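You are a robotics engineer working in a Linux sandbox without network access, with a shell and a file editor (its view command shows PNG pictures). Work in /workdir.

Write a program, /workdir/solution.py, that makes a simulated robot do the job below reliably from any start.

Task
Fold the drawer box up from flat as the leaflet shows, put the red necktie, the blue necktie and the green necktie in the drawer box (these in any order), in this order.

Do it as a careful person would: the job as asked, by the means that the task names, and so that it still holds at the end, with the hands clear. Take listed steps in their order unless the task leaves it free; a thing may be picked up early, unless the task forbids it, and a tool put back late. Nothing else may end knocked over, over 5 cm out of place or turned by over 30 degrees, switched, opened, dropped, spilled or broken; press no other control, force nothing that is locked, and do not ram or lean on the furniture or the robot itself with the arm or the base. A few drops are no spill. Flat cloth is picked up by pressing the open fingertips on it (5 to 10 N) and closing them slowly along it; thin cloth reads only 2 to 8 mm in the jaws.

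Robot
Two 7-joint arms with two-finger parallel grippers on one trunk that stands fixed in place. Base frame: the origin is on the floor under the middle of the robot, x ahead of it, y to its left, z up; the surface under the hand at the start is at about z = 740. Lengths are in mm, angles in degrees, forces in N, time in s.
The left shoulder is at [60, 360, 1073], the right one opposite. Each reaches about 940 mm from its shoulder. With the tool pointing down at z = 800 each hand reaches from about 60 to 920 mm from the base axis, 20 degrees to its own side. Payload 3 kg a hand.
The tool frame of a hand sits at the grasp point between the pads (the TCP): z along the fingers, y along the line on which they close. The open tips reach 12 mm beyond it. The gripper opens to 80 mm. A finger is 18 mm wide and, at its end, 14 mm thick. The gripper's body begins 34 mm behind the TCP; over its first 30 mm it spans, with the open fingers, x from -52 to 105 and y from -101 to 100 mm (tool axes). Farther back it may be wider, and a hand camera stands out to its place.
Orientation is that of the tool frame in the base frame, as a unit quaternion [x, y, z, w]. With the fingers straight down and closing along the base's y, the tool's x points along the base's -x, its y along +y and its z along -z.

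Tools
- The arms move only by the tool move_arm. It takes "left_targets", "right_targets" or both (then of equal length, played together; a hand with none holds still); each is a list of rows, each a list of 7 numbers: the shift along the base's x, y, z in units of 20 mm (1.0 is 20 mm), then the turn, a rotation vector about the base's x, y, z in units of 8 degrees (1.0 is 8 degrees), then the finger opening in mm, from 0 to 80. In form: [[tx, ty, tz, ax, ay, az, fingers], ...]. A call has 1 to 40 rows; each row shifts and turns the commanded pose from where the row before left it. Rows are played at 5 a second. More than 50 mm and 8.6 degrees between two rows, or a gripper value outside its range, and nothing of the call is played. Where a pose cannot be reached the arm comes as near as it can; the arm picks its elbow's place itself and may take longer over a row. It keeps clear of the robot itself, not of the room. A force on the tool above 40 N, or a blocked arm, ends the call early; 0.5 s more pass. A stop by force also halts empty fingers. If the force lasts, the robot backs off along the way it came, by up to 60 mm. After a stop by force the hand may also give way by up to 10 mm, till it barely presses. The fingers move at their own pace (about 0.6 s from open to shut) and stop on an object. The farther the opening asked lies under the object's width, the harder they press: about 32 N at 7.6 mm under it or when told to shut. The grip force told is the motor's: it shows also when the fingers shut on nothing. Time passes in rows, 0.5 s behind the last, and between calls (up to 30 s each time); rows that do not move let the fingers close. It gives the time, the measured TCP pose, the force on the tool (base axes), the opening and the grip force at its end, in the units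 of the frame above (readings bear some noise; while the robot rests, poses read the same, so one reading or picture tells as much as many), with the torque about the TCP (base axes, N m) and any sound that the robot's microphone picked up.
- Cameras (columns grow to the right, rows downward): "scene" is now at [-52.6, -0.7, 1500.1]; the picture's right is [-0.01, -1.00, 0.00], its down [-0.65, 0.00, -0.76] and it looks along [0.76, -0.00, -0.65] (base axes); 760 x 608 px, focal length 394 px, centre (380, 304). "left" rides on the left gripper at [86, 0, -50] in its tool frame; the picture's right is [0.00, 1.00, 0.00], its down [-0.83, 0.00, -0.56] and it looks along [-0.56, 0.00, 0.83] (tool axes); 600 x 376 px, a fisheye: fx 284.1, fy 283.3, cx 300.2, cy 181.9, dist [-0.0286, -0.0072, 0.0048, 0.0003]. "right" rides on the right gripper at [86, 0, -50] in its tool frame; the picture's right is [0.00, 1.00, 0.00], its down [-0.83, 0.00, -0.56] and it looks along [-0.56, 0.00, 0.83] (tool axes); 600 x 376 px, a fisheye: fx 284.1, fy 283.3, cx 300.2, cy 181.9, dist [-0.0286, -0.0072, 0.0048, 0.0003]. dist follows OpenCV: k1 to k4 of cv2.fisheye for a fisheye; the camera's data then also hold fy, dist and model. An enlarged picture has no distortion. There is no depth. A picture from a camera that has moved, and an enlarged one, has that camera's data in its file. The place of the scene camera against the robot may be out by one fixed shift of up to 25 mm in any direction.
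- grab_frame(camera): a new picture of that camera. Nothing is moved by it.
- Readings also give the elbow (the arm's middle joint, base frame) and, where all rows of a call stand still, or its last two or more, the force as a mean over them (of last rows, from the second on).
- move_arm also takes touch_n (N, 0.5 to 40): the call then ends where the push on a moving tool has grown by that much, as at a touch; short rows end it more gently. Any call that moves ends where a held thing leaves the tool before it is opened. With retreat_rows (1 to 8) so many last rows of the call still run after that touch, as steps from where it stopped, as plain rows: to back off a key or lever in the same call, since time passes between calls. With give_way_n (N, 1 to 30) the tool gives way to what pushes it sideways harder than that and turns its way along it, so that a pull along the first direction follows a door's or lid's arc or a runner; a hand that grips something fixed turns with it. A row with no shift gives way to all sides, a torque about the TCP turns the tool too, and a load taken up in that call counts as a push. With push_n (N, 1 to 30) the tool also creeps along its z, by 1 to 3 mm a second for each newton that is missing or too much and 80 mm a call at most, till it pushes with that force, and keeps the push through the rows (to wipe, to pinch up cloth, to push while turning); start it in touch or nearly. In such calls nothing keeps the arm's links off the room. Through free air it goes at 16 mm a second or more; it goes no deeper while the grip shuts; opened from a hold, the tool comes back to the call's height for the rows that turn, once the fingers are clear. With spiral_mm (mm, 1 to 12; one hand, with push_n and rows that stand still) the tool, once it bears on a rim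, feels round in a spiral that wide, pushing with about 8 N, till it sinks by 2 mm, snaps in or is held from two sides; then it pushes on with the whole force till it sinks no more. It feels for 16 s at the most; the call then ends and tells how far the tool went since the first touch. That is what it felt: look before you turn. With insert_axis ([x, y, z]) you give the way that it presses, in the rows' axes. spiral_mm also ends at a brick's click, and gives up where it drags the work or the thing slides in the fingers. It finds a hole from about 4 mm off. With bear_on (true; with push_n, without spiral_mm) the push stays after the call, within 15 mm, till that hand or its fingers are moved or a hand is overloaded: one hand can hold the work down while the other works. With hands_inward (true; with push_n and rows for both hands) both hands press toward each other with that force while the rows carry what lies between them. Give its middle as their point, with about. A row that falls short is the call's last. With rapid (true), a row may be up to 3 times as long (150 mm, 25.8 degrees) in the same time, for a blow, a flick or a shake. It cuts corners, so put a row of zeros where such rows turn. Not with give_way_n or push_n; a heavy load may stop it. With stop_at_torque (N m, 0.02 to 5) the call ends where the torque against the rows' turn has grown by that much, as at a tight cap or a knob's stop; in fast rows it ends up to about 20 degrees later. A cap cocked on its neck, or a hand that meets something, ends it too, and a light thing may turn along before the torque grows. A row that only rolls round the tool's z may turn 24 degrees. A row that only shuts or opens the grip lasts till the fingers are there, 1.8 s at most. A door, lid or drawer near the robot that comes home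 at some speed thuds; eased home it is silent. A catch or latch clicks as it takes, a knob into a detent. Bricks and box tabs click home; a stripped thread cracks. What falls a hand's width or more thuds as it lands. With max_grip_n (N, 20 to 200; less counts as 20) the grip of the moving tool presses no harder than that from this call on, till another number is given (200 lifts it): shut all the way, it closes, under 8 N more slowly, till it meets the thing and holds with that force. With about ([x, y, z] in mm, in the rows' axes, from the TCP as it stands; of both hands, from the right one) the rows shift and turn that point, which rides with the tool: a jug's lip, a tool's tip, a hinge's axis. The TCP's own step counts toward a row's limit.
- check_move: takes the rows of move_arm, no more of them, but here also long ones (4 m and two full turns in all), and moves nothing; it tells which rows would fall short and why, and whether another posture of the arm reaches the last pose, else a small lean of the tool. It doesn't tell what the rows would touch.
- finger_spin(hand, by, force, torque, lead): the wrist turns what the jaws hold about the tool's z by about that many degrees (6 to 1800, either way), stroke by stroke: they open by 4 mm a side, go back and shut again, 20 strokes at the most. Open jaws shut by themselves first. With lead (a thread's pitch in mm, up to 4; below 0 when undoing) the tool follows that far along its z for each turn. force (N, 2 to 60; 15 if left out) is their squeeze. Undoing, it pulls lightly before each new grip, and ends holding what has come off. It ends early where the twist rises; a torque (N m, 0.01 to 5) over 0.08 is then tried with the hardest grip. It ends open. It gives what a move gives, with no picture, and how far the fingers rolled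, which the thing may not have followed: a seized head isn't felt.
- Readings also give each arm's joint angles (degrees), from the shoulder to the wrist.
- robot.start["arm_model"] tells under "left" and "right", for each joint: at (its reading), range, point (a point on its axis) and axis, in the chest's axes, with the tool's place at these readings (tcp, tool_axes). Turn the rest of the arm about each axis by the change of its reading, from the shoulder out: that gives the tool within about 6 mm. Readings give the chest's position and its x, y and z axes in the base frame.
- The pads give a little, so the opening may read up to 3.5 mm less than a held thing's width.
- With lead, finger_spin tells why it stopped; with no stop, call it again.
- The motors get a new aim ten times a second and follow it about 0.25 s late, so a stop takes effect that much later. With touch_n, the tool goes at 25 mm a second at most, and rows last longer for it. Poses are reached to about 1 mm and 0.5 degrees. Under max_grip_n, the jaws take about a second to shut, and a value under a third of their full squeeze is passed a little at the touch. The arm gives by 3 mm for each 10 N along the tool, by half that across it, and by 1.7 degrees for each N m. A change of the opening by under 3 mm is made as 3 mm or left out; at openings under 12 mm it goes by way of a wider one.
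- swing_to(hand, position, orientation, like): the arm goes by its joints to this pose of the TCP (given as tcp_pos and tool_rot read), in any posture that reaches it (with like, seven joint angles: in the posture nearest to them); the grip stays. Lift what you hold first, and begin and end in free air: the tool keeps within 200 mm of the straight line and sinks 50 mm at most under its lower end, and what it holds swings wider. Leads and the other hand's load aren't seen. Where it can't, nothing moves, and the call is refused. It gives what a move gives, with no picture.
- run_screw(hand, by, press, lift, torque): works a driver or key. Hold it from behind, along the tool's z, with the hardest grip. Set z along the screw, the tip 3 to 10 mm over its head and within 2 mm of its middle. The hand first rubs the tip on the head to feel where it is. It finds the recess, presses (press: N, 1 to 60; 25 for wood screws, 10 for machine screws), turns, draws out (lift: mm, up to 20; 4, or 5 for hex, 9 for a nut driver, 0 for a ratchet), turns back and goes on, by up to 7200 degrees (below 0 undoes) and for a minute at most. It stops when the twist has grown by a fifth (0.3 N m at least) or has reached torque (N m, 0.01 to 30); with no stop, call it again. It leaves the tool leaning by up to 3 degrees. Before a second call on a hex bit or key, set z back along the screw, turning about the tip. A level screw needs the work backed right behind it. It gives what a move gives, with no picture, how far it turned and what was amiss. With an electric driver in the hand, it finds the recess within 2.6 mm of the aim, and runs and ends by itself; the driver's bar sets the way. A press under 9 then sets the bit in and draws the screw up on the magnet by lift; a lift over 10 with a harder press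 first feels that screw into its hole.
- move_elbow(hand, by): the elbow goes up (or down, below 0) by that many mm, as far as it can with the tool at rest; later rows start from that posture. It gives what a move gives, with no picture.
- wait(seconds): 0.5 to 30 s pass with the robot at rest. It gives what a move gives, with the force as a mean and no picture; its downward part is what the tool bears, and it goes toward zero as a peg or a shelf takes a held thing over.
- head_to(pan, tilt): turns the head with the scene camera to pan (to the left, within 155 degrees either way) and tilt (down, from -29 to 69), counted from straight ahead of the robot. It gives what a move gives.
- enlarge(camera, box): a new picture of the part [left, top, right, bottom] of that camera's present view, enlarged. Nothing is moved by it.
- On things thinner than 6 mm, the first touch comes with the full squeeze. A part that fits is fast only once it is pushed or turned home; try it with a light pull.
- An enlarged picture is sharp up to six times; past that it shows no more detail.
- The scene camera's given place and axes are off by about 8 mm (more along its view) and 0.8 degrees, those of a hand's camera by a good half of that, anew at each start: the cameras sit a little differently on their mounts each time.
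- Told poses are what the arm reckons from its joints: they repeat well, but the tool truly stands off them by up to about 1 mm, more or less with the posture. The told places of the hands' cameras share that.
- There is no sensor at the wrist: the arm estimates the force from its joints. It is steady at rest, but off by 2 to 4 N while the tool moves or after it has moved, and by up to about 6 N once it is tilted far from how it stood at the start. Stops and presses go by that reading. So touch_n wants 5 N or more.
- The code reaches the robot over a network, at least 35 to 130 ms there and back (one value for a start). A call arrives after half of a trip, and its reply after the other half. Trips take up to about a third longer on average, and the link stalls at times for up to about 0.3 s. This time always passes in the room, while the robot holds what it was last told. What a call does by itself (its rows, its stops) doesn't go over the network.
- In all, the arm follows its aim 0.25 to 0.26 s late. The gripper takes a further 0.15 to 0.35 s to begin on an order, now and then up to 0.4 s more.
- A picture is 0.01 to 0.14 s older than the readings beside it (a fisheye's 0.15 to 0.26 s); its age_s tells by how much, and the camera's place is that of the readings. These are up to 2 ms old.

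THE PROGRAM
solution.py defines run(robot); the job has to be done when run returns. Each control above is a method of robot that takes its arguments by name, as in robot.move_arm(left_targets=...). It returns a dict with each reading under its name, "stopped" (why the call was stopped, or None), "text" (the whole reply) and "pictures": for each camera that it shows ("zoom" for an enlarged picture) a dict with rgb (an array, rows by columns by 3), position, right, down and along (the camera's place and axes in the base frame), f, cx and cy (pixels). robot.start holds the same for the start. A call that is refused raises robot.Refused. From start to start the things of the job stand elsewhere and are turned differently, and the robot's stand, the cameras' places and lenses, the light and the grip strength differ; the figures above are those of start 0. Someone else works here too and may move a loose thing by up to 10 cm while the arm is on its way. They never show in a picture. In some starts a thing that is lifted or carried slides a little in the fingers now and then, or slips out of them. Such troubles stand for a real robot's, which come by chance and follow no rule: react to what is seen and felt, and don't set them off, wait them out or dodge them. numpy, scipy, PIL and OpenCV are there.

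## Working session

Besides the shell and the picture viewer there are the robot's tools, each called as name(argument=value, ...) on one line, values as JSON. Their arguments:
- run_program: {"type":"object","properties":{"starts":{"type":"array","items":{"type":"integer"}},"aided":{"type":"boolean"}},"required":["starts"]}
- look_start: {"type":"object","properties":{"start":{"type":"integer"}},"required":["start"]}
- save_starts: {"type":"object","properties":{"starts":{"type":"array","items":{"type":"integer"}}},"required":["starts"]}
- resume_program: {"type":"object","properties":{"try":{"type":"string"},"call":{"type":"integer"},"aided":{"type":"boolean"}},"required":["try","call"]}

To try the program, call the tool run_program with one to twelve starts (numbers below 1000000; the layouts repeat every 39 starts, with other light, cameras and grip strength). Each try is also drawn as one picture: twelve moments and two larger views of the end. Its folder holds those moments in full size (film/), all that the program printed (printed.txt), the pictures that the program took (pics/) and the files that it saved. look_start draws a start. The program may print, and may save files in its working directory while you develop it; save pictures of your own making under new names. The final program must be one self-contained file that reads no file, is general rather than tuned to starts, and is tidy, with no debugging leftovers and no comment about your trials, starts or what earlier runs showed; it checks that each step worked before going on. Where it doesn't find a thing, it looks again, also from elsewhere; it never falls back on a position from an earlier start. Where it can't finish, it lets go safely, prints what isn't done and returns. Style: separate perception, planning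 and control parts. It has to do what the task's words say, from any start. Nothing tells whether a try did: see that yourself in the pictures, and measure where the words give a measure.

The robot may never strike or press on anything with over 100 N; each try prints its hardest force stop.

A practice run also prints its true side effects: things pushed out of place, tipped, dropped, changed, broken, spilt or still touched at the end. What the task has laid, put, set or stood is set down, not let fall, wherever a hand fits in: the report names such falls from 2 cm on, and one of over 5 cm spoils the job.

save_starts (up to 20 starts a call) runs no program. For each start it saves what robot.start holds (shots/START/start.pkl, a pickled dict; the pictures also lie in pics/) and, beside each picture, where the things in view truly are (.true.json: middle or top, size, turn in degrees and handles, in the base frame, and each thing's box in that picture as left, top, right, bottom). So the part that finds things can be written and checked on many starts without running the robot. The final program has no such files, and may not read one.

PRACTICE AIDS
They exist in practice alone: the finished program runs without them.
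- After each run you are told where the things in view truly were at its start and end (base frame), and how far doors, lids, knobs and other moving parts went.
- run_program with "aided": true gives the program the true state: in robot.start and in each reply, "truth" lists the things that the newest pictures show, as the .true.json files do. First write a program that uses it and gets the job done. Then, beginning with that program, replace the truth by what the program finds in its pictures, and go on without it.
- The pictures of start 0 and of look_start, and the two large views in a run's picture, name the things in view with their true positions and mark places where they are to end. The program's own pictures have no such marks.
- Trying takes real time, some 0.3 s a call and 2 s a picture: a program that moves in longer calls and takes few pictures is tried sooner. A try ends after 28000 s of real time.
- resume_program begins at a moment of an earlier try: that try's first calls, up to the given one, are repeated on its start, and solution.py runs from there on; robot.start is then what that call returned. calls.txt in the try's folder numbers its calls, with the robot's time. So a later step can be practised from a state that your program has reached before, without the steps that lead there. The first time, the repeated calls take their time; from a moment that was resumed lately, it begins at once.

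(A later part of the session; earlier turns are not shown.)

run_program(starts=[53,8,36,58,59,66,67,69,72,73], aided=true)

```text
start 53: the program ran to its end; ended at 764 s after 345 calls; force stops 0; side effects: none; picture: runs/060_start53/film.png
truly, at the start (base frame, mm): drawer box middle [703.0, 120.0, 741.0], turned 91.0 degrees; necktie middle [708.0, -400.0, 776.0], turned 70.0 degrees; drawer box inside top [699.0, 120.0, 743.0], turned 91.0 degrees; necktie middle [739.0, -314.0, 776.0], turned 140.0 degrees; necktie middle [771.0, -227.0, 776.0], turned -150.0 degrees; drawer box right back ear middle [597.0, 274.0, 741.0], turned to 0.0 degrees (shut 90.0, open 0.0); drawer box right outer wall middle [699.0, 280.0, 741.0], turned to 0.0 degrees (shut 90.0, open 0.0); drawer box right wall top middle [698.0, 315.0, 741.0], turned to 0.0 degrees (shut 90.0, open 0.0); drawer box back wall middle [599.0, 117.0, 741.0], turned to 0.0 degrees (shut 90.0, open 0.0); drawer box right inner wall middle [697.0, 349.0, 741.0], turned to 0.0 degrees (shut 90.0, open 0.0); drawer box right front ear middle [800.0, 280.0, 741.0], turned to 0.0 degrees (shut 90.0, open 0.0); drawer box front wall middle [806.0, 122.0, 741.0], turned to 0.0 degrees (shut 90.0, open 0.0); drawer box left back ear middle [605.0, -40.0, 741.0], turned to 0.0 degrees (shut 90.0, open 0.0); drawer box left outer wall middle [707.0, -40.0, 741.0], turned to 0.0 degrees (shut 90.0, open 0.0); small folded red t-shirt middle [670.0, 208.0, 611.0], turned -89.0 degrees; drawer box left wall top middle [708.0, -75.0, 741.0], turned to 0.0 degrees (shut 90.0, open 0.0)
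truly, at the end (base frame, mm): drawer box middle [595.0, 149.0, 741.0], turned -90.0 degrees; necktie middle [592.0, 69.0, 770.0], turned 70.0 degrees; drawer box inside top [599.0, 149.0, 743.0], turned -90.0 degrees; necktie middle [595.0, 134.0, 770.0], turned 140.0 degrees; necktie middle [594.0, 199.0, 770.0], turned -150.0 degrees; necktie board middle [739.0, -314.0, 744.0], turned -20.0 degrees
truly, parts that move: drawer box right back ear turns from 90 (shut) to 0 (open) degrees: 0 at the start, -2 to 145.9 on the way, 89.6 at the end; drawer box right outer wall turns from 90 (shut) to 0 (open) degrees: 0 at the start, -0.4 to 90.5 on the way, 89.6 at the end; drawer box right wall top turns from 90 (shut) to 0 (open) degrees: 0 at the start, -0.2 to 99.4 on the way, 89.7 at the end; drawer box back wall turns from 90 (shut) to 0 (open) degrees: 0 at the start, 0 to 135.4 on the way, 90 at the end; drawer box right inner wall turns from 90 (shut) to 0 (open) degrees: 0 at the start, 0 to 111 on the way, 89.6 at the end; drawer box right front ear turns from 90 (shut) to 0 (open) degrees: 0 at the start, -0.5 to 145.5 on the way, 89.6 at the end; drawer box front wall turns from 90 (shut) to 0 (open) degrees: 0 at the start, 0 to 135.2 on the way, 90.1 at the end; drawer box left back ear turns from 90 (shut) to 0 (open) degrees: 0 at the start, -0.3 to 145.5 on the way, 89.6 at the end
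END 344 760.3 595,149,741 y0 t0 bw90? fw90? lbe90? lfe90? liw89? low90? lwt90? rbe90? rfe90? riw90? row90? rwt90? [[592.0, 69.0, 770.0], [595.0, 134.0, 770.0], [594.0, 199.0, 770.0]]

start 8: the program ran to its end; ended at 788 s after 358 calls; force stops 1, the hardest at 40 N; side effects: none; picture: runs/060_start8/film.png
truly, at the start (base frame, mm): drawer box middle [691.0, 213.0, 741.0], turned 102.0 degrees; necktie middle [751.0, -269.0, 776.0], turned -174.0 degrees; drawer box inside top [687.0, 213.0, 743.0], turned 102.0 degrees; necktie middle [659.0, -279.0, 776.0], turned -104.0 degrees; necktie middle [568.0, -289.0, 776.0], turned -34.0 degrees; drawer box back wall middle [591.0, 191.0, 741.0], turned to 0.0 degrees (shut 90.0, open 0.0); necktie board middle [659.0, -279.0, 744.0], turned 96.0 degrees; drawer box left back ear middle [625.0, 38.0, 741.0], turned to 0.0 degrees (shut 90.0, open 0.0); drawer box right back ear middle [558.0, 345.0, 741.0], turned to 0.0 degrees (shut 90.0, open 0.0); drawer box left outer wall middle [725.0, 57.0, 741.0], turned to 0.0 degrees (shut 90.0, open 0.0); drawer box right outer wall middle [657.0, 370.0, 741.0], turned to 0.0 degrees (shut 90.0, open 0.0); drawer box left wall top middle [733.0, 23.0, 741.0], turned to 0.0 degrees (shut 90.0, open 0.0); drawer box right wall top middle [650.0, 404.0, 741.0], turned to 0.0 degrees (shut 90.0, open 0.0); drawer box front wall middle [792.0, 235.0, 741.0], turned to 0.0 degrees (shut 90.0, open 0.0); drawer box left inner wall middle [740.0, -11.0, 741.0], turned to 0.0 degrees (shut 90.0, open 0.0); drawer box right inner wall middle [643.0, 437.0, 741.0], turned to 0.0 degrees (shut 90.0, open 0.0)
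truly, at the end (base frame, mm): drawer box middle [593.0, 149.0, 741.0], turned -90.0 degrees; necktie middle [592.0, 198.0, 770.0], turned -159.0 degrees; drawer box inside top [597.0, 149.0, 743.0], turned -90.0 degrees; necktie middle [592.0, 139.0, 770.0], turned -89.0 degrees; necktie middle [592.0, 74.0, 770.0], turned -34.0 degrees; necktie board middle [659.0, -279.0, 744.0], turned 96.0 degrees
truly, parts that move: drawer box back wall turns from 90 (shut) to 0 (open) degrees: 0 at the start, 0 to 135.4 on the way, 89.6 at the end; drawer box left back ear turns from 90 (shut) to 0 (open) degrees: 0 at the start, 0 to 145.2 on the way, 89.6 at the end; drawer box right back ear turns from 90 (shut) to 0 (open) degrees: 0 at the start, -2 to 145.1 on the way, 89.6 at the end; drawer box left outer wall turns from 90 (shut) to 0 (open) degrees: 0 at the start, -0.1 to 90.4 on the way, 89.6 at the end; drawer box right outer wall turns from 90 (shut) to 0 (open) degrees: 0 at the start, -0.3 to 90.5 on the way, 89.6 at the end; drawer box left wall top turns from 90 (shut) to 0 (open) degrees: 0 at the start, -0.2 to 99.3 on the way, 90.1 at the end; drawer box right wall top turns from 90 (shut) to 0 (open) degrees: 0 at the start, -0.2 to 99.1 on the way, 90 at the end; drawer box front wall turns from 90 (shut) to 0 (open) degrees: 0 at the start, 0 to 135.3 on the way, 90.1 at the end
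seat the tabs: stopped in row 3 (right hand): the force on the tool passed its limit at 40 N (the readings are from after the stop); the commanded pose is now the measured one
END 357 785.6 593,149,741 y0 t0 bw90? fw90? lbe90? lfe90? liw89? low90? lwt90? rbe90? rfe90? riw89? row90? rwt90? [[592.0, 198.0, 770.0], [592.0, 139.0, 770.0], [592.0, 74.0, 770.0]]

start 36: the program ran to its end; ended at 761 s after 333 calls; force stops 1, the hardest at 40 N; side effects: none; picture: runs/060_start36/film.png
truly, at the start (base frame, mm): drawer box middle [714.0, 327.0, 741.0], turned -81.0 degrees; necktie middle [691.0, 2.0, 776.0], turned -79.0 degrees; drawer box inside top [718.0, 327.0, 743.0], turned -81.0 degrees; necktie middle [708.0, -88.0, 776.0], turned -9.0 degrees; necktie middle [725.0, -179.0, 776.0], turned 61.0 degrees; necktie board middle [708.0, -88.0, 744.0], turned -169.0 degrees; drawer box front wall middle [612.0, 311.0, 741.0], turned to 0.0 degrees (shut 90.0, open 0.0); drawer box right front ear middle [637.0, 156.0, 741.0], turned to 0.0 degrees (shut 90.0, open 0.0); drawer box left front ear middle [590.0, 467.0, 741.0], turned to 0.0 degrees (shut 90.0, open 0.0); drawer box right outer wall middle [738.0, 168.0, 741.0], turned to 0.0 degrees (shut 90.0, open 0.0)
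truly, at the end (base frame, mm): drawer box middle [594.0, 199.0, 741.0], turned 90.0 degrees; necktie middle [593.0, 250.0, 770.0], turned -126.0 degrees; drawer box inside top [590.0, 199.0, 743.0], turned 90.0 degrees; necktie middle [591.0, 188.0, 770.0], turned -9.0 degrees; necktie middle [592.0, 122.0, 770.0], turned 62.0 degrees; drawer box right back ear middle [555.0, 325.0, 772.0], turned to 89.6 degrees (shut 90.0, open 0.0)
truly, parts that move: drawer box front wall turns from 90 (shut) to 0 (open) degrees: 0 at the start, 0 to 134.2 on the way, 89.4 at the end; drawer box right front ear turns from 90 (shut) to 0 (open) degrees: 0 at the start, -0.2 to 144.8 on the way, 89.6 at the end; drawer box left front ear turns from 90 (shut) to 0 (open) degrees: 0 at the start, -0.2 to 144.8 on the way, 89.6 at the end; drawer box right outer wall turns from 90 (shut) to 0 (open) degrees: 0 at the start, -0.9 to 90.4 on the way, 89.6 at the end; drawer box left inner wall turns from 90 (shut) to 0 (open) degrees: 0 at the start, 0 to 108.2 on the way, 88.5 at the end; drawer box left wall top turns from 90 (shut) to 0 (open) degrees: 0 at the start, -0.2 to 99.2 on the way, 90.8 at the end; drawer box right wall top turns from 90 (shut) to 0 (open) degrees: 0 at the start, -0.2 to 99.6 on the way, 90.3 at the end; drawer box right inner wall turns from 90 (shut) to 0 (open) degrees: 0 at the start, -0.1 to 113.7 on the way, 89 at the end
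seat the tabs: stopped in row 4 (right hand): the force on the tool passed its limit at 40 N (the readings are from after the stop); the commanded pose is now the measured one
END 332 757.3 594,199,741 y-180 t0 bw90? fw89? lbe90? lfe90? liw88? low90? lwt91? rbe90 rfe90? riw89? row90? rwt90? [[593.0, 250.0, 770.0], [591.0, 188.0, 770.0], [592.0, 122.0, 770.0]]

start 58: the program ran to its end; ended at 771 s after 345 calls; force stops 1, the hardest at 40 N; side effects: none; picture: runs/060_start58/film.png
truly, at the start (base frame, mm): drawer box middle [681.0, 227.0, 741.0], turned -82.0 degrees; necktie middle [544.0, -134.0, 776.0], turned -69.0 degrees; drawer box inside top [685.0, 227.0, 743.0], turned -82.0 degrees; necktie middle [577.0, -220.0, 776.0], turned 1.0 degrees; necktie middle [610.0, -306.0, 776.0], turned 71.0 degrees; drawer box front wall middle [579.0, 213.0, 741.0], turned to 0.0 degrees (shut 90.0, open 0.0); drawer box back wall middle [784.0, 241.0, 741.0], turned to 0.0 degrees (shut 90.0, open 0.0); drawer box left outer wall middle [660.0, 386.0, 741.0], turned to 0.0 degrees (shut 90.0, open 0.0); drawer box left front ear middle [560.0, 369.0, 741.0], turned to 0.0 degrees (shut 90.0, open 0.0); drawer box right front ear middle [601.0, 58.0, 741.0], turned to 0.0 degrees (shut 90.0, open 0.0); drawer box right outer wall middle [702.0, 68.0, 741.0], turned to 0.0 degrees (shut 90.0, open 0.0); drawer box left wall top middle [656.0, 420.0, 741.0], turned to 0.0 degrees (shut 90.0, open 0.0); drawer box right wall top middle [707.0, 34.0, 741.0], turned to 0.0 degrees (shut 90.0, open 0.0); drawer box left back ear middle [762.0, 396.0, 741.0], turned to 0.0 degrees (shut 90.0, open 0.0); drawer box right back ear middle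 [803.0, 84.0, 741.0], turned to 0.0 degrees (shut 90.0, open 0.0); drawer box left inner wall middle [651.0, 454.0, 741.0], turned to 0.0 degrees (shut 90.0, open 0.0)
truly, at the end (base frame, mm): drawer box middle [544.0, 192.0, 741.0], turned 90.0 degrees; necktie middle [544.0, 239.0, 770.0], turned -69.0 degrees; drawer box inside top [540.0, 192.0, 743.0], turned 90.0 degrees; necktie middle [544.0, 180.0, 770.0], turned 1.0 degrees; necktie middle [544.0, 111.0, 770.0], turned 71.0 degrees; necktie board middle [577.0, -220.0, 744.0], turned -159.0 degrees; drawer box right back ear middle [504.0, 317.0, 772.0], turned to 89.6 degrees (shut 90.0, open 0.0); drawer box right wall top middle [544.0, 317.0, 804.0], turned to 90.4 degrees (shut 90.0, open 0.0); drawer box right outer wall middle [544.0, 320.0, 773.0], turned to 89.6 degrees (shut 90.0, open 0.0); drawer box right inner wall middle [544.0, 313.0, 773.0], turned to 88.9 degrees (shut 90.0, open 0.0)
truly, parts that move: drawer box front wall turns from 90 (shut) to 0 (open) degrees: 0 at the start, 0 to 135.3 on the way, 89.4 at the end; drawer box back wall turns from 90 (shut) to 0 (open) degrees: 0 at the start, 0 to 135.4 on the way, 90 at the end; drawer box left outer wall turns from 90 (shut) to 0 (open) degrees: 0 at the start, -0.1 to 90.9 on the way, 89.6 at the end; drawer box left front ear turns from 90 (shut) to 0 (open) degrees: 0 at the start, -1.9 to 144.6 on the way, 89.6 at the end; drawer box right front ear turns from 90 (shut) to 0 (open) degrees: 0 at the start, -0.1 to 144.7 on the way, 89.6 at the end; drawer box right outer wall turns from 90 (shut) to 0 (open) degrees: 0 at the start, 0 to 90.4 on the way, 89.6 at the end; drawer box left wall top turns from 90 (shut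) to 0 (open) degrees: 0 at the start, -0.2 to 99.3 on the way, 90.7 at the end; drawer box right wall top turns from 90 (shut) to 0 (open) degrees: 0 at the start, -0.2 to 99.4 on the way, 90.4 at the end
seat the tabs: stopped in row 3 (right hand): the force on the tool passed its limit at 40 N (the readings are from after the stop); the commanded pose is now the measured one
END 344 768.1 544,192,741 y-180 t0 bw90? fw89? lbe90? lfe90? liw89? low90? lwt91? rbe90 rfe90? riw89 row90 rwt90 [[544.0, 239.0, 770.0], [544.0, 180.0, 770.0], [544.0, 111.0, 770.0]]

start 59: the program ran to its end; ended at 754 s after 345 calls; force stops 0; side effects: none; picture: runs/060_start59/film.png
truly, at the start (base frame, mm): drawer box middle [646.0, 211.0, 741.0], turned -99.0 degrees; necktie middle [635.0, -327.0, 776.0], turned 62.0 degrees; drawer box inside top [650.0, 210.0, 743.0], turned -99.0 degrees; necktie middle [679.0, -246.0, 776.0], turned 132.0 degrees; necktie middle [722.0, -165.0, 776.0], turned -158.0 degrees; necktie board middle [679.0, -246.0, 744.0], turned -28.0 degrees; drawer box front wall middle [544.0, 226.0, 741.0], turned to 0.0 degrees (shut 90.0, open 0.0); drawer box left outer wall middle [670.0, 369.0, 741.0], turned to 0.0 degrees (shut 90.0, open 0.0); drawer box back wall middle [748.0, 195.0, 741.0], turned to 0.0 degrees (shut 90.0, open 0.0); drawer box left front ear middle [569.0, 381.0, 741.0], turned to 0.0 degrees (shut 90.0, open 0.0); drawer box left wall top middle [675.0, 403.0, 741.0], turned to 0.0 degrees (shut 90.0, open 0.0); drawer box left back ear middle [770.0, 351.0, 741.0], turned to 0.0 degrees (shut 90.0, open 0.0); drawer box right inner wall middle [612.0, -16.0, 741.0], turned to 0.0 degrees (shut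 90.0, open 0.0); drawer box left inner wall middle [680.0, 437.0, 741.0], turned to 0.0 degrees (shut 90.0, open 0.0); drawer box right outer wall middle [622.0, 53.0, 741.0], turned to 0.0 degrees (shut 90.0, open 0.0); drawer box right front ear middle [522.0, 70.0, 741.0], turned to 0.0 degrees (shut 90.0, open 0.0)
truly, at the end (base frame, mm): drawer box middle [544.0, 191.0, 741.0], turned 90.0 degrees; necktie middle [543.0, 111.0, 770.0], turned 63.0 degrees; drawer box inside top [540.0, 191.0, 743.0], turned 90.0 degrees; necktie middle [543.0, 175.0, 770.0], turned 132.0 degrees; necktie middle [543.0, 239.0, 770.0], turned -157.0 degrees; necktie board middle [679.0, -246.0, 744.0], turned -28.0 degrees; drawer box right back ear middle [504.0, 316.0, 772.0], turned to 89.6 degrees (shut 90.0, open 0.0); drawer box right wall top middle [543.0, 316.0, 805.0], turned to 90.3 degrees (shut 90.0, open 0.0); drawer box right outer wall middle [543.0, 319.0, 773.0], turned to 89.6 degrees (shut 90.0, open 0.0); drawer box right inner wall middle [543.0, 312.0, 773.0], turned to 89.1 degrees (shut 90.0, open 0.0)
truly, parts that move: drawer box front wall turns from 90 (shut) to 0 (open) degrees: 0 at the start, 0 to 134.9 on the way, 89.8 at the end; drawer box left outer wall turns from 90 (shut) to 0 (open) degrees: 0 at the start, 0 to 90.9 on the way, 89.6 at the end; drawer box back wall turns from 90 (shut) to 0 (open) degrees: 0 at the start, 0 to 135 on the way, 90.1 at the end; drawer box left front ear turns from 90 (shut) to 0 (open) degrees: 0 at the start, -1.2 to 145.5 on the way, 89.6 at the end; drawer box left wall top turns from 90 (shut) to 0 (open) degrees: 0 at the start, -0.2 to 99.4 on the way, 90.2 at the end; drawer box left back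 ear turns from 90 (shut) to 0 (open) degrees: 0 at the start, -0.1 to 144.8 on the way, 89.6 at the end; drawer box right inner wall turns from 90 (shut) to 0 (open) degrees: 0 at the start, 0 to 110.4 on the way, 89.1 at the end; drawer box left inner wall turns from 90 (shut) to 0 (open) degrees: 0 at the start, 0 to 110.4 on the way, 89.2 at the end
END 344 750.5 544,191,741 y-180 t0 bw90? fw90? lbe90? lfe90? liw89? low90? lwt90? rbe90 rfe90? riw89 row90 rwt90 [[543.0, 111.0, 770.0], [543.0, 175.0, 770.0], [543.0, 239.0, 770.0]]

start 66: the program ran to its end; ended at 770 s after 341 calls; force stops 0; side effects: none; picture: runs/060_start66/film.png
truly, at the start (base frame, mm): drawer box middle [641.0, 282.0, 741.0], turned 106.0 degrees; necktie middle [508.0, -100.0, 776.0], turned 0.0 degrees; drawer box inside top [638.0, 281.0, 743.0], turned 106.0 degrees; necktie middle [600.0, -100.0, 776.0], turned 70.0 degrees; necktie middle [692.0, -100.0, 776.0], turned 140.0 degrees; necktie board middle [600.0, -100.0, 744.0], turned -90.0 degrees; drawer box back wall middle [542.0, 254.0, 741.0], turned to 0.0 degrees (shut 90.0, open 0.0); drawer box right outer wall middle [598.0, 436.0, 741.0], turned to 0.0 degrees (shut 90.0, open 0.0); drawer box right back ear middle [501.0, 405.0, 741.0], turned to 0.0 degrees (shut 90.0, open 0.0); drawer box right wall top middle [588.0, 469.0, 741.0], turned to 0.0 degrees (shut 90.0, open 0.0); drawer box front wall middle [741.0, 310.0, 741.0], turned to 0.0 degrees (shut 90.0, open 0.0); drawer box right front ear middle [696.0, 461.0, 741.0], turned to 0.0 degrees (shut 90.0, open 0.0); drawer box right inner wall middle [579.0, 503.0, 741.0], turned to 0.0 degrees (shut 90.0, open 0.0); drawer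 box left back ear middle [587.0, 103.0, 741.0], turned to 0.0 degrees (shut 90.0, open 0.0); drawer box left outer wall middle [685.0, 128.0, 741.0], turned to 0.0 degrees (shut 90.0, open 0.0); drawer box left inner wall middle [704.0, 62.0, 741.0], turned to 0.0 degrees (shut 90.0, open 0.0)
truly, at the end (base frame, mm): drawer box middle [492.0, 229.0, 741.0], turned -90.0 degrees; necktie middle [490.0, 281.0, 770.0], turned 0.0 degrees; drawer box inside top [496.0, 229.0, 743.0], turned -90.0 degrees; necktie middle [491.0, 215.0, 770.0], turned 70.0 degrees; necktie middle [491.0, 150.0, 770.0], turned 140.0 degrees; drawer box left wall top middle [492.0, 354.0, 804.0], turned to 90.7 degrees (shut 90.0, open 0.0); drawer box left front ear middle [453.0, 354.0, 772.0], turned to 89.6 degrees (shut 90.0, open 0.0); drawer box left outer wall middle [492.0, 357.0, 773.0], turned to 89.6 degrees (shut 90.0, open 0.0); drawer box left inner wall middle [492.0, 350.0, 773.0], turned to 88.7 degrees (shut 90.0, open 0.0); drawer box left back ear middle [531.0, 354.0, 772.0], turned to 89.6 degrees (shut 90.0, open 0.0)
truly, parts that move: drawer box back wall turns from 90 (shut) to 0 (open) degrees: 0 at the start, 0 to 135.1 on the way, 89.9 at the end; drawer box right outer wall turns from 90 (shut) to 0 (open) degrees: 0 at the start, -1.7 to 90.5 on the way, 89.6 at the end; drawer box right back ear turns from 90 (shut) to 0 (open) degrees: 0 at the start, -1.6 to 145.9 on the way, 89.6 at the end; drawer box right wall top turns from 90 (shut) to 0 (open) degrees: 0 at the start, -0.2 to 99.3 on the way, 90.5 at the end; drawer box front wall turns from 90 (shut) to 0 (open) degrees: 0 at the start, 0 to 134.9 on the way, 90.1 at the end; drawer box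 right front ear turns from 90 (shut) to 0 (open) degrees: 0 at the start, -0.6 to 145.1 on the way, 89.6 at the end; drawer box right inner wall turns from 90 (shut) to 0 (open) degrees: 0 at the start, 0 to 110.4 on the way, 88.9 at the end; drawer box left back ear turns from 90 (shut) to 0 (open) degrees: 0 at the start, -0.3 to 144.9 on the way, 89.6 at the end
END 340 766.9 492,229,741 y0 t0 bw90? fw90? lbe90 lfe90 liw89 low90 lwt91 rbe90? rfe90? riw89? row90? rwt90? [[490.0, 281.0, 770.0], [491.0, 215.0, 770.0], [491.0, 150.0, 770.0]]

start 67: the program ran to its end; ended at 753 s after 339 calls; force stops 0; side effects: none; picture: runs/060_start67/film.png
truly, at the start (base frame, mm): drawer box middle [589.0, 200.0, 741.0], turned -107.0 degrees; necktie middle [630.0, -178.0, 776.0], turned -119.0 degrees; drawer box inside top [593.0, 199.0, 743.0], turned -107.0 degrees; necktie middle [585.0, -258.0, 776.0], turned -49.0 degrees; necktie middle [540.0, -338.0, 776.0], turned 21.0 degrees; drawer box front wall middle [490.0, 230.0, 741.0], turned to 0.0 degrees (shut 90.0, open 0.0); drawer box left front ear middle [536.0, 380.0, 741.0], turned to 0.0 degrees (shut 90.0, open 0.0); drawer box left outer wall middle [635.0, 353.0, 741.0], turned to 0.0 degrees (shut 90.0, open 0.0); drawer box back wall middle [688.0, 171.0, 741.0], turned to 0.0 degrees (shut 90.0, open 0.0); drawer box left wall top middle [645.0, 387.0, 741.0], turned to 0.0 degrees (shut 90.0, open 0.0); drawer box right front ear middle [446.0, 79.0, 741.0], turned to 0.0 degrees (shut 90.0, open 0.0); drawer box right outer wall middle [543.0, 47.0, 741.0], turned to 0.0 degrees (shut 90.0, open 0.0); drawer box left back ear middle [731.0, 322.0, 741.0], turned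 to 0.0 degrees (shut 90.0, open 0.0); drawer box left inner wall middle [654.0, 420.0, 741.0], turned to 0.0 degrees (shut 90.0, open 0.0); drawer box right wall top middle [533.0, 13.0, 741.0], turned to 0.0 degrees (shut 90.0, open 0.0); drawer box right back ear middle [641.0, 20.0, 741.0], turned to 0.0 degrees (shut 90.0, open 0.0)
truly, at the end (base frame, mm): drawer box middle [498.0, 202.0, 741.0], turned 90.0 degrees; necktie middle [497.0, 250.0, 770.0], turned -119.0 degrees; drawer box inside top [494.0, 202.0, 743.0], turned 90.0 degrees; necktie middle [495.0, 125.0, 770.0], turned -46.0 degrees; necktie middle [496.0, 187.0, 770.0], turned 21.0 degrees; necktie board middle [585.0, -258.0, 744.0], turned 151.0 degrees; drawer box right wall top middle [499.0, 327.0, 804.0], turned to 90.6 degrees (shut 90.0, open 0.0); drawer box right back ear middle [459.0, 327.0, 772.0], turned to 89.6 degrees (shut 90.0, open 0.0); drawer box right outer wall middle [499.0, 330.0, 773.0], turned to 89.6 degrees (shut 90.0, open 0.0); drawer box right inner wall middle [499.0, 323.0, 773.0], turned to 88.7 degrees (shut 90.0, open 0.0); drawer box right front ear middle [538.0, 327.0, 772.0], turned to 89.6 degrees (shut 90.0, open 0.0)
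truly, parts that move: drawer box front wall turns from 90 (shut) to 0 (open) degrees: 0 at the start, 0 to 135.6 on the way, 89.7 at the end; drawer box left front ear turns from 90 (shut) to 0 (open) degrees: 0 at the start, -2.3 to 145.6 on the way, 89.6 at the end; drawer box left outer wall turns from 90 (shut) to 0 (open) degrees: 0 at the start, 0 to 90.6 on the way, 89.6 at the end; drawer box back wall turns from 90 (shut) to 0 (open) degrees: 0 at the start, 0 to 135.6 on the way, 90.1 at the end; drawer box left wall top turns from 90 (shut) to 0 (open) degrees: 0 at the start, -0.2 to 99.4 on the way, 90.4 at the end; drawer box right front ear turns from 90 (shut) to 0 (open) degrees: 0 at the start, -0.1 to 145.4 on the way, 89.6 at the end; drawer box right outer wall turns from 90 (shut) to 0 (open) degrees: 0 at the start, -0.1 to 90.4 on the way, 89.6 at the end; drawer box left back ear turns from 90 (shut) to 0 (open) degrees: 0 at the start, -0.4 to 144.7 on the way, 89.6 at the end
put the blue necktie in the box: the right hand lost its hold
END 338 749.6 498,202,741 y-180 t0 bw90? fw90? lbe90? lfe90? liw89? low90? lwt90? rbe90 rfe90 riw89 row90 rwt91 [[497.0, 250.0, 770.0], [495.0, 125.0, 770.0], [496.0, 187.0, 770.0]]

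start 69: the program ran to its end; ended at 739 s after 323 calls; force stops 0; side effects: none; picture: runs/060_start69/film.png
truly, at the start (base frame, mm): drawer box middle [657.0, 259.0, 741.0], turned -98.0 degrees; necktie middle [566.0, -225.0, 776.0], turned 38.0 degrees; drawer box inside top [661.0, 259.0, 743.0], turned -98.0 degrees; necktie middle [639.0, -168.0, 776.0], turned 108.0 degrees; necktie middle [712.0, -112.0, 776.0], turned 178.0 degrees; drawer box front wall middle [555.0, 273.0, 741.0], turned to 0.0 degrees (shut 90.0, open 0.0); necktie board middle [639.0, -168.0, 744.0], turned -52.0 degrees; drawer box left front ear middle [578.0, 429.0, 741.0], turned to 0.0 degrees (shut 90.0, open 0.0); drawer box right front ear middle [535.0, 117.0, 741.0], turned to 0.0 degrees (shut 90.0, open 0.0); drawer box left outer wall middle [679.0, 418.0, 741.0], turned to 0.0 degrees (shut 90.0, open 0.0); drawer box left wall top middle [684.0, 452.0, 741.0], turned to 0.0 degrees (shut 90.0, open 0.0); drawer box right outer wall middle [635.0, 101.0, 741.0], turned to 0.0 degrees (shut 90.0, open 0.0); drawer box back wall middle [759.0, 245.0, 741.0], turned to 0.0 degrees (shut 90.0, open 0.0); drawer box left inner wall middle [688.0, 486.0, 741.0], turned to 0.0 degrees (shut 90.0, open 0.0); drawer box right wall top middle [630.0, 66.0, 741.0], turned to 0.0 degrees (shut 90.0, open 0.0); drawer box left back ear middle [779.0, 401.0, 741.0], turned to 0.0 degrees (shut 90.0, open 0.0)
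truly, at the end (base frame, mm): drawer box middle [544.0, 196.0, 741.0], turned 90.0 degrees; necktie middle [544.0, 117.0, 770.0], turned 38.0 degrees; drawer box inside top [540.0, 196.0, 743.0], turned 90.0 degrees; necktie middle [542.0, 181.0, 770.0], turned 108.0 degrees; necktie middle [541.0, 248.0, 770.0], turned 178.0 degrees; drawer box right back ear middle [504.0, 321.0, 772.0], turned to 89.6 degrees (shut 90.0, open 0.0); drawer box right wall top middle [543.0, 321.0, 804.0], turned to 91.1 degrees (shut 90.0, open 0.0); drawer box right outer wall middle [543.0, 325.0, 773.0], turned to 89.6 degrees (shut 90.0, open 0.0); drawer box right inner wall middle [543.0, 318.0, 773.0], turned to 88.2 degrees (shut 90.0, open 0.0); necktie board middle [639.0, -168.0, 744.0], turned -52.0 degrees
truly, parts that move: drawer box front wall turns from 90 (shut) to 0 (open) degrees: 0 at the start, 0 to 135.5 on the way, 89.8 at the end; drawer box left front ear turns from 90 (shut) to 0 (open) degrees: 0 at the start, -2.2 to 145.2 on the way, 89.6 at the end; drawer box right front ear turns from 90 (shut) to 0 (open) degrees: 0 at the start, 0 to 144.7 on the way, 89.6 at the end; drawer box left outer wall turns from 90 (shut) to 0 (open) degrees: 0 at the start, -0.1 to 90.9 on the way, 89.6 at the end; drawer box left wall top turns from 90 (shut) to 0 (open) degrees: 0 at the start, -0.2 to 99.5 on the way, 90.4 at the end; drawer box right outer wall turns from 90 (shut) to 0 (open) degrees: 0 at the start, 0 to 90.4 on the way, 89.6 at the end; drawer box back wall turns from 90 (shut) to 0 (open) degrees: 0 at the start, 0 to 135.7 on the way, 90 at the end; drawer box left inner wall turns from 90 (shut) to 0 (open) degrees: 0 at the start, 0 to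 109.5 on the way, 88.9 at the end
END 322 736.1 544,196,741 y-180 t0 bw90? fw90? lbe90? lfe90? liw89? low90? lwt90? rbe90 rfe90? riw88 row90 rwt91 [[544.0, 117.0, 770.0], [542.0, 181.0, 770.0], [541.0, 248.0, 770.0]]

start 72: the program ran to its end; ended at 769 s after 346 calls; force stops 0; side effects: none; picture: runs/060_start72/film.png
truly, at the start (base frame, mm): drawer box middle [599.0, 168.0, 741.0], turned -98.0 degrees; necktie middle [622.0, -320.0, 776.0], turned 149.0 degrees; drawer box inside top [603.0, 167.0, 743.0], turned -98.0 degrees; necktie middle [543.0, -273.0, 776.0], turned -141.0 degrees; necktie middle [464.0, -226.0, 776.0], turned -71.0 degrees; necktie board middle [543.0, -273.0, 744.0], turned 59.0 degrees; drawer box left outer wall middle [622.0, 326.0, 741.0], turned to 0.0 degrees (shut 90.0, open 0.0); drawer box back wall middle [701.0, 153.0, 741.0], turned to 0.0 degrees (shut 90.0, open 0.0); drawer box left wall top middle [627.0, 361.0, 741.0], turned to 0.0 degrees (shut 90.0, open 0.0); drawer box right inner wall middle [566.0, -59.0, 741.0], turned to 0.0 degrees (shut 90.0, open 0.0); drawer box left back ear middle [722.0, 309.0, 741.0], turned to 0.0 degrees (shut 90.0, open 0.0); drawer box front wall middle [497.0, 183.0, 741.0], turned to 0.0 degrees (shut 90.0, open 0.0); drawer box left front ear middle [521.0, 338.0, 741.0], turned to 0.0 degrees (shut 90.0, open 0.0); drawer box leaflet middle [876.0, 154.0, 873.0], turned -105.0 degrees; drawer box left inner wall middle [632.0, 395.0, 741.0], turned to 0.0 degrees (shut 90.0, open 0.0); drawer box right wall top middle [571.0, -25.0, 741.0], turned to 0.0 degrees (shut 90.0, open 0.0)
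truly, at the end (base frame, mm): drawer box middle [498.0, 200.0, 741.0], turned 90.0 degrees; necktie middle [495.0, 116.0, 770.0], turned 153.0 degrees; drawer box inside top [494.0, 200.0, 743.0], turned 90.0 degrees; necktie middle [495.0, 186.0, 770.0], turned -140.0 degrees; necktie middle [495.0, 250.0, 770.0], turned -70.0 degrees; necktie board middle [543.0, -273.0, 744.0], turned 59.0 degrees; drawer box right wall top middle [497.0, 325.0, 805.0], turned to 89.8 degrees (shut 90.0, open 0.0); drawer box right back ear middle [458.0, 325.0, 772.0], turned to 89.6 degrees (shut 90.0, open 0.0); drawer box right outer wall middle [497.0, 328.0, 773.0], turned to 89.6 degrees (shut 90.0, open 0.0); drawer box right inner wall middle [497.0, 321.0, 773.0], turned to 89.6 degrees (shut 90.0, open 0.0); drawer box right front ear middle [536.0, 325.0, 772.0], turned to 89.6 degrees (shut 90.0, open 0.0)
truly, parts that move: drawer box left outer wall turns from 90 (shut) to 0 (open) degrees: 0 at the start, -0.4 to 91 on the way, 89.6 at the end; drawer box back wall turns from 90 (shut) to 0 (open) degrees: 0 at the start, 0 to 135.1 on the way, 90.1 at the end; drawer box left wall top turns from 90 (shut) to 0 (open) degrees: 0 at the start, -0.2 to 99 on the way, 90.1 at the end; drawer box right inner wall turns from 90 (shut) to 0 (open) degrees: 0 at the start, 0 to 112.5 on the way, 89.6 at the end; drawer box left back ear turns from 90 (shut) to 0 (open) degrees: 0 at the start, 0 to 145.4 on the way, 89.6 at the end; drawer box front wall turns from 90 (shut) to 0 (open) degrees: 0 at the start, 0 to 135.1 on the way, 89.9 at the end; drawer box left front ear turns from 90 (shut) to 0 (open) degrees: 0 at the start, -1.5 to 145.4 on the way, 89.6 at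 the end; drawer box left inner wall turns from 90 (shut) to 0 (open) degrees: 0 at the start, 0 to 110.1 on the way, 89.2 at the end
put the red necktie in the box: the right hand lost its hold
END 345 765.2 498,200,741 y-180 t0 bw90? fw90? lbe90? lfe90? liw89? low90? lwt90? rbe90 rfe90 riw90 row90 rwt90 [[495.0, 116.0, 770.0], [495.0, 186.0, 770.0], [495.0, 250.0, 770.0]]

start 73: the program ran to its end; ended at 775 s after 359 calls; force stops 0; side effects: none; picture: runs/060_start73/film.png
truly, at the start (base frame, mm): drawer box middle [655.0, 303.0, 741.0], turned -99.0 degrees; necktie middle [655.0, -255.0, 776.0], turned 87.0 degrees; drawer box inside top [659.0, 302.0, 743.0], turned -99.0 degrees; necktie middle [660.0, -163.0, 776.0], turned 157.0 degrees; necktie middle [665.0, -71.0, 776.0], turned -133.0 degrees; necktie board middle [660.0, -163.0, 744.0], turned -3.0 degrees; drawer box front wall middle [553.0, 319.0, 741.0], turned to 0.0 degrees (shut 90.0, open 0.0); drawer box right front ear middle [530.0, 163.0, 741.0], turned to 0.0 degrees (shut 90.0, open 0.0); drawer box right outer wall middle [630.0, 145.0, 741.0], turned to 0.0 degrees (shut 90.0, open 0.0); drawer box back wall middle [757.0, 287.0, 741.0], turned to 0.0 degrees (shut 90.0, open 0.0); drawer box right wall top middle [625.0, 110.0, 741.0], turned to 0.0 degrees (shut 90.0, open 0.0); drawer box left front ear middle [579.0, 474.0, 741.0], turned to 0.0 degrees (shut 90.0, open 0.0); drawer box right inner wall middle [619.0, 76.0, 741.0], turned to 0.0 degrees (shut 90.0, open 0.0); drawer box left outer wall middle [680.0, 461.0, 741.0], turned to 0.0 degrees (shut 90.0, open 0.0); drawer box right back ear middle [731.0, 132.0, 741.0], turned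 to 0.0 degrees (shut 90.0, open 0.0); drawer box left wall top middle [685.0, 495.0, 741.0], turned to 0.0 degrees (shut 90.0, open 0.0)
truly, at the end (base frame, mm): drawer box middle [544.0, 189.0, 741.0], turned 90.0 degrees; necktie middle [540.0, 110.0, 770.0], turned 84.0 degrees; drawer box inside top [540.0, 189.0, 743.0], turned 90.0 degrees; necktie middle [542.0, 172.0, 770.0], turned 157.0 degrees; necktie middle [541.0, 236.0, 770.0], turned -134.0 degrees; drawer box right back ear middle [504.0, 314.0, 772.0], turned to 89.6 degrees (shut 90.0, open 0.0); drawer box right wall top middle [543.0, 314.0, 805.0], turned to 90.4 degrees (shut 90.0, open 0.0); drawer box right outer wall middle [543.0, 318.0, 773.0], turned to 89.6 degrees (shut 90.0, open 0.0); drawer box right inner wall middle [543.0, 310.0, 773.0], turned to 89.0 degrees (shut 90.0, open 0.0)
truly, parts that move: drawer box front wall turns from 90 (shut) to 0 (open) degrees: 0 at the start, 0 to 134.4 on the way, 89.8 at the end; drawer box right front ear turns from 90 (shut) to 0 (open) degrees: 0 at the start, -0.4 to 144.8 on the way, 89.6 at the end; drawer box right outer wall turns from 90 (shut) to 0 (open) degrees: 0 at the start, -0.2 to 90.4 on the way, 89.6 at the end; drawer box back wall turns from 90 (shut) to 0 (open) degrees: 0 at the start, 0 to 134.3 on the way, 90 at the end; drawer box right wall top turns from 90 (shut) to 0 (open) degrees: 0 at the start, -0.2 to 99.3 on the way, 90.4 at the end; drawer box left front ear turns from 90 (shut) to 0 (open) degrees: 0 at the start, -0.4 to 145.6 on the way, 89.6 at the end; drawer box right inner wall turns from 90 (shut) to 0 (open) degrees: 0 at the start, 0 to 111.5 on the way, 89 at the end; drawer box left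 outer wall turns from 90 (shut) to 0 (open) degrees: 0 at the start, -0.1 to 90.7 on the way, 89.6 at the end
put the red necktie in the box: the right hand lost its hold
END 358 772.2 544,189,741 y-180 t0 bw90? fw90? lbe90? lfe90? liw89? low90? lwt90? rbe90 rfe90? riw89 row90 rwt90 [[540.0, 110.0, 770.0], [542.0, 172.0, 770.0], [541.0, 236.0, 770.0]]
```

```bash
cd /workdir && dev/sum.sh 060; for s in 8 36 58; do echo == $s; grep -B4 -A6 "passed its limit" runs/060_start$s/log.txt | sed 's/roll_left_end/R/g' | cut -c1-215; done
```

```text
060_start36 edge 508.0 sup0.97 err [2.2 1.4 0.4] tie 6 teal 0 slide 2 wall [79, 79, 79] rock 14 refused 0 short 0 work 598 330 loading 594 200
060_start53 edge 510.0 sup0.95 err [1.5 1.5 0.6] tie 3 teal 0 slide 2 wall [80, 80, 80] rock 18 refused 0 short 0 work 600 200 loading 596 150
060_start58 edge 458.0 sup0.94 err [0.8 1.6 0.4] tie 4 teal 1 slide 2 wall [80, 80, 80] rock 22 refused 0 short 0 work 548 220 loading 544 190
060_start59 edge 458.0 sup0.93 err [2.2 1.2 0.6] tie 4 teal 0 slide 2 wall [80, 80, 80] rock 18 refused 0 short 0 work 548 200 loading 544 190
060_start66 edge 406.0 sup0.96 err [2.4 2.  0.7] tie 6 teal 0 slide 2 wall [80, 80, 80] rock 14 refused 0 short 0 work 496 250 loading 492 230
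060_start67 edge 408.0 sup0.94 err [1.2 0.9 0.8] tie 5 teal 0 slide 2 wall [80, 80, 80] rock 18 refused 0 short 0 work 498 200 loading 497 201
060_start69 edge 458.0 sup0.93 err [2.  1.2 0.7] tie 3 teal 0 slide 1 wall [80, 80, 80] rock 14 refused 0 short 0 work 548 200 loading 542 196
060_start72 edge 354.0 sup0.94 err [3.3 1.2 0.7] tie 5 teal 0 slide 2 wall [80, 80, 80] rock 14 refused 0 short 0 work 504 200 loading 494 199
060_start73 edge 458.0 sup0.97 err [2.7 0.7 0.7] tie 3 teal 0 slide 2 wall [79, 79, 79] rock 18 refused 0 short 0 work 548 270 loading 544 190
060_start8 edge 508.0 sup0.93 err [2.4 1.8 0.6] tie 5 teal 0 slide 2 wall [80, 80, 80] rock 18 refused 0 short 0 work 598 200 loading 594 150
== 8
#203 [486] insist:1177<R:1190 l [594.5 320.8 781.5] F[-0.9 -0.8  6.1] g17.4 q3=-10 oF15 | 597,200,741 y-179 t0 bw89 fw87? lbe89 lfe89 rbe90 rfe90 riw84 row90 rwt82  
#204 [488] insist:1177<R:1190 l [594.8 320.2 781.5] F[-2.8  2.4  6.8] g19.9 q3=-20 oF15 | 597,200,741 y-179 t0 bw89 fw87? lbe89 lfe89 rbe90 rfe90 riw89 row90 rwt79  
#205 [490] insist:1177<R:1190 l [594.6 322.  781.2] F[-1.3  6.6  3.3] g13.7 q3=-11 oF15 | 597,199,741 y-179 t0 bw89 fw87? lbe89 lfe90 rbe90 rfe90 riw101 row90 rwt72  
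#206 [491] insist:1177<R:1190 l [594.6 324.2 781. ] F[0.1 1.2 2.1] g12.0 q3=-4 oF17 | 596,199,741 y-179 t0 bw89 fw87? lbe89 lfe90 rbe90 rfe90 riw106 row90 rwt70  
#207 [493] insist:1177<R:1190 l [594.7 324.  780.6] F[-1.  -0.6  0.1] g9.5 q3=-11 oF3 | 597,199,741 y-179 t0 bw88 fw87? lbe87 lfe87 rbe90 rfe90 riw104 row90 rwt76 stopped in row 3 (right hand): the force on the tool
#208 [495] insist:1177<R:1190 l [594.2 325.5 780.4] F[-1.5  0.5  3. ] g11.2 q3=-20 oF2 | 597,201,742 y-179 t0 bw89 fw87? lbe85 lfe85 rbe90 rfe90 riw100 row90 rwt80  click, click
#209 [496] R:1193 l [593.7 325.1 780.1] F[-1.4  1.   1.1] g24.1 q3=-11 oF3 | 596,200,741 y-179 t0 bw89 fw87? lbe85 lfe84 rbe90 rfe90 riw99 row90 rwt80  
#210 [497] shift:864<R:1194 l [593.7 325.4 774.6] F[-0.9 -0.5  0.5] g24.1 q3=-10 oF3 | 596,200,741 y-179 t0 bw89 fw87? lbe85 lfe84 rbe90 rfe90 riw99 row90 rwt80  
#211 [499] press:876<R:1195 l [594.3 325.1 772.7] F[-0.9  0.9  6.3] g24.1 q3=-10 oF3 | 597,200,741 y-179 t0 bw89 fw87? lbe85 lfe84 rbe90 rfe90 riw98 row90 rwt81  
#212 [501] press:877<R:1195 l [594.2 324.6 771.6] F[-7.9 -0.4 21. ] g24.1 q3=-10 oF3 | 597,200,742 y-179 t0 bw89 fw87? lbe85 lfe84 rbe90 rfe90 riw89 row90 rwt90  
#213 [502] shift:864<lift_off:888<R:1196 l [593.  324.9 822. ] F[-0.1 -0.7 -0.1] g24.1 q3=-13 oF2 | 597,200,741 y-179 t0 bw89 fw87? lbe85 lfe84 rbe90 rfe90 riw89 row90 rwt90  
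== 36
#190 [472] insist:1177<R:1187 l [592.7 448.2 780.3] F[-4.   1.9  9.4] g23.0 q3=-19 oF16 | 596,329,741 y0 t0 bw86? fw88 lbe90 lfe90 liw77 low90 lwt86 rbe90 rfe89  
#191 [474] insist:1177<R:1190 l [592.4 449.8 780.5] F[-2.1  5.7  3.3] g17.1 q3=-10 oF17 | 596,328,742 y0 t0 bw86? fw88 lbe90 lfe90 liw89 low90 lwt78 rbe90 rfe89  
#192 [475] insist:1177<R:1190 l [592.2 452.5 781.3] F[-0.7  4.3  0.9] g14.2 q3=-3 oF17 | 595,328,742 y0 t0 bw86? fw88 lbe90 lfe90 liw96 low89 lwt75 rbe90 rfe89  
#193 [476] insist:1177<R:1190 l [592.3 450.9 781.4] F[-0.7  2.1  5.1] g14.3 q3=-9 oF16 | 595,328,741 y0 t0 bw86? fw88 lbe90 lfe90 liw98 low90 lwt73 rbe90 rfe89  
#194 [479] insist:1177<R:1190 l [593.  452.  781.6] F[-2.5  1.4  1.5] g11.1 q3=-18 oF2 | 596,327,742 y0 t0 bw86? fw88 lbe90 lfe90 liw106 low90 lwt74 rbe87 rfe87 stopped in row 4 (right hand): the force on the tool p
#195 [481] insist:1177<R:1190 l [593.3 455.  780.9] F[-3.   0.6  6.2] g9.3 q3=-10 oF2 | 596,329,741 y0 t0 bw86? fw88 lbe90 lfe90 liw106 low90 lwt74 rbe86 rfe85  
#196 [483] insist:1177<R:1190 l [593.3 456.2 780.9] F[-2.9  0.1  0.7] g10.4 q3=-4 oF2 | 596,330,742 y0 t0 bw86? fw88 lbe90 lfe90 liw108 low90 lwt72 rbe84 rfe83  
#197 [484] insist:1177<R:1190 l [593.1 455.8 780.4] F[-1.6 -1.9  5.8] g9.5 q3=-10 oF3 | 596,330,741 y0 t0 bw86? fw88 lbe90 lfe90 liw100 low90 lwt80 rbe84 rfe82  click, click
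#198 [486] insist:1177<R:1190 l [593.4 455.1 780.1] F[-2.2  0.8  4.7] g11.4 q3=-19 oF2 | 596,330,742 y0 t0 bw86? fw88 lbe90 lfe90 liw100 low90 lwt80 rbe84 rfe82  
#199 [488] R:1193 l [594.  454.5 780.4] F[-1.8 -0.4  1.7] g24.4 q3=-10 oF3 | 596,329,741 y0 t0 bw86? fw89 lbe90 lfe90 liw99 low90 lwt80 rbe84 rfe82  
#200 [489] shift:864<R:1194 l [593.5 454.9 773.9] F[-2.   0.5  2. ] g24.4 q3=-9 oF3 | 596,329,741 y0 t0 bw86? fw89 lbe90 lfe90 liw99 low90 lwt80 rbe84 rfe82  
== 58
#194 [476] insist:1177<R:1190 l [546.7 338.4 782.1] F[-1.5  1.   8.2] g19.5 q3=-20 oF16 | 548,218,741 y1 t0 bw86? fw88 lbe90 lfe90 liw88 low90 lwt79 rbe89 rfe89  
#195 [477] insist:1177<R:1190 l [546.8 340.4 781.7] F[0.2 6.  4.6] g14.1 q3=-9 oF16 | 548,218,741 y1 t0 bw86? fw88 lbe90 lfe90 liw100 low90 lwt72 rbe90 rfe89  
#196 [479] insist:1177<R:1190 l [546.9 342.6 781.4] F[1.5 1.7 2.6] g12.3 q3=-1 oF16 | 548,218,741 y1 t0 bw86? fw88 lbe90 lfe90 liw104 low90 lwt71 rbe90 rfe89  
#197 [480] insist:1177<R:1190 l [546.9 341.7 781.3] F[ 1.6 -0.1  3.8] g11.4 q3=-9 oF16 | 548,218,741 y1 t0 bw86? fw88 lbe90 lfe90 liw107 low90 lwt69 rbe90 rfe89  
#198 [481] insist:1177<R:1190 l [546.9 341.4 781.2] F[ 1.2 -1.   0.4] g9.6 q3=-13 oF2 | 548,217,742 y1 t0 bw86? fw89 lbe90 lfe90 liw105 low90 lwt75 rbe86 rfe86 stopped in row 3 (right hand): the force on the tool pa
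#199 [483] insist:1177<R:1190 l [545.9 344.6 780.7] F[ 0.9 -0.4  2.1] g9.3 q3=-10 oF1 | 548,220,741 y1 t0 bw86? fw88 lbe90 lfe90 liw106 low90 lwt74 rbe85 rfe84  
#200 [484] insist:1177<R:1190 l [545.5 345.5 780.5] F[ 0.   0.1 -0.4] g10.5 q3=-1 oF1 | 548,220,741 y1 t0 bw86? fw88 lbe90 lfe90 liw107 low90 lwt73 rbe84 rfe83  
#201 [486] insist:1177<R:1190 l [545.9 344.6 780.2] F[ 1.   0.4 -0.6] g9.6 q3=-9 oF2 | 548,220,742 y1 t0 bw87 fw88? lbe90 lfe90 liw100 low90 lwt80 rbe84 rfe82  click, click
#202 [487] insist:1177<R:1190 l [545.6 344.5 780.1] F[0.9 1.5 1. ] g11.4 q3=-20 oF1 | 548,220,742 y1 t0 bw87 fw88? lbe90 lfe90 liw100 low90 lwt81 rbe84 rfe82  
#203 [489] R:1193 l [545.4 344.4 780.5] F[ 0.5 -0.1 -1.6] g24.3 q3=-9 oF1 | 547,219,741 y1 t0 bw87 fw88? lbe90 lfe90 liw99 low90 lwt81 rbe84 rfe82  
#204 [490] shift:864<R:1194 l [545.1 344.2 773.9] F[ 0.2 -0.1 -0.4] g24.3 q3=-9 oF1 | 547,219,741 y1 t0 bw87? fw89 lbe90 lfe90 liw99 low90 lwt81 rbe84 rfe82  
```

```bash
cd /workdir && for s in 67 72 73; do echo == $s; grep -B4 -A1 "held thing" runs/060_start$s/log.txt | sed 's/|.*wt9[01]?*//' | cut -c1-215; done
```

```text
== 67
#298 [677] reaches:824<pick_tie:1263 every row is in reach   
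#299 [679] pick_tie:1265 r [ 582.1 -262.   829.8] F[ 1.1 -0.8  1.4] g80.0 q3=1 oF4   
#300 [681] pick_tie:1266 r [ 582.4 -261.8  787.8] F[-0.5 -1.   0.8] g80.0 q3=1 oF4   
#301 [684] jaws:867<grip:870<pick_tie:1268 r [ 581.6 -261.5  787.8] F[-0.9 -2.1  1.2] g50.5 q3=1 oF4   
#302 [685] set_tie_down:1274 r [ 578.6 -245.2  868.4] F[0.  0.5 2. ] g37.4 q3=3 oF3  stopped in row 4 (right hand): the held thing left the tool; the commanded pose is now the 
#303 [686] let_go:924<let_go:948   
== 72
#254 [598] swing:899<roll_left_end:1181 l [496.9 507.2 897.8] F[-1.9  2.2 -2.8] g9.9 q3=2 oF2  rbe88 rfe87? row49  
#255 [600] roll_left_end:1182 l [496.1 457.2 798.8] F[-0.9  3.7 -1.2] g59.6 q3=3 oF1  rbe88 rfe87 row49  
#256 [606] roll_left_end:1184 l [497.1 319.2 820.3] F[-0.8  5.4 -0.2] g59.6 q3=12 oF4  rbe90 rfe90 riw13 row90 rwt42  
#257 [614] roll_left_end:1185 l [496.1 317.8 778.3] F[-1.3 -3.   1.4] g25.8 q3=-9 oF3  rbe90 rfe90 riw58 row90 rwt99  
#258 [616] roll_left_end:1186 l [497.4 317.1 781. ] F[0.1 2.4 0.2] g24.2 q3=-20 oF2  rbe90 rfe90 riw65 row89 rwt96 stopped in row 4 (left hand): the held thing left the tool; the commanded pose is now the  
#259 [618] roll_left_end:1186 l [497.7 316.2 779.7] F[0.1 3.3 3.8] g24.8 q3=-24 oF2  rbe90 rfe90 riw70 row90 rwt92  
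--
#320 [722] reaches:824<pick_tie:1263 every row is in reach   
#321 [724] pick_tie:1265 r [ 619.9 -316.   830.4] F[-0.6  0.7  1.8] g79.8 q3=1 oF2   
#322 [726] pick_tie:1266 r [ 619.6 -316.2  787.7] F[ 0.  -0.1  1.4] g79.8 q3=1 oF2   
#323 [729] jaws:867<grip:870<pick_tie:1268 r [ 619.7 -316.2  788. ] F[ 0.4 -0.2  1.2] g50.6 q3=1 oF2   
#324 [730] set_tie_down:1274 r [ 613.4 -293.   868.6] F[-0.3 -0.4  0.6] g13.1 q3=2 oF2  stopped in row 4 (right hand): the held thing left the tool; the commanded pose is now the 
#325 [731] let_go:924<let_go:948   
== 73
#333 [730] reaches:824<pick_tie:1263 every row is in reach   
#334 [731] pick_tie:1265 r [ 654.2 -254.4  829.7] F[ 0.7 -0.7 -1.2] g79.8 q3=1 oF1   
#335 [734] pick_tie:1266 r [ 653.9 -254.1  787.8] F[1.7 0.2 0. ] g79.8 q3=1 oF1   
#336 [736] jaws:867<grip:870<pick_tie:1268 r [ 654.1 -254.1  788.1] F[1.3 0.3 2.1] g51.0 q3=1 oF1   
#337 [737] set_tie_down:1274 r [ 643.8 -222.7  867.8] F[ 0.8  1.3 -0.7] g39.8 q3=2 oF2  stopped in row 5 (right hand): the held thing left the tool; the commanded pose is now the 
#338 [738] let_go:924<let_go:948   
```

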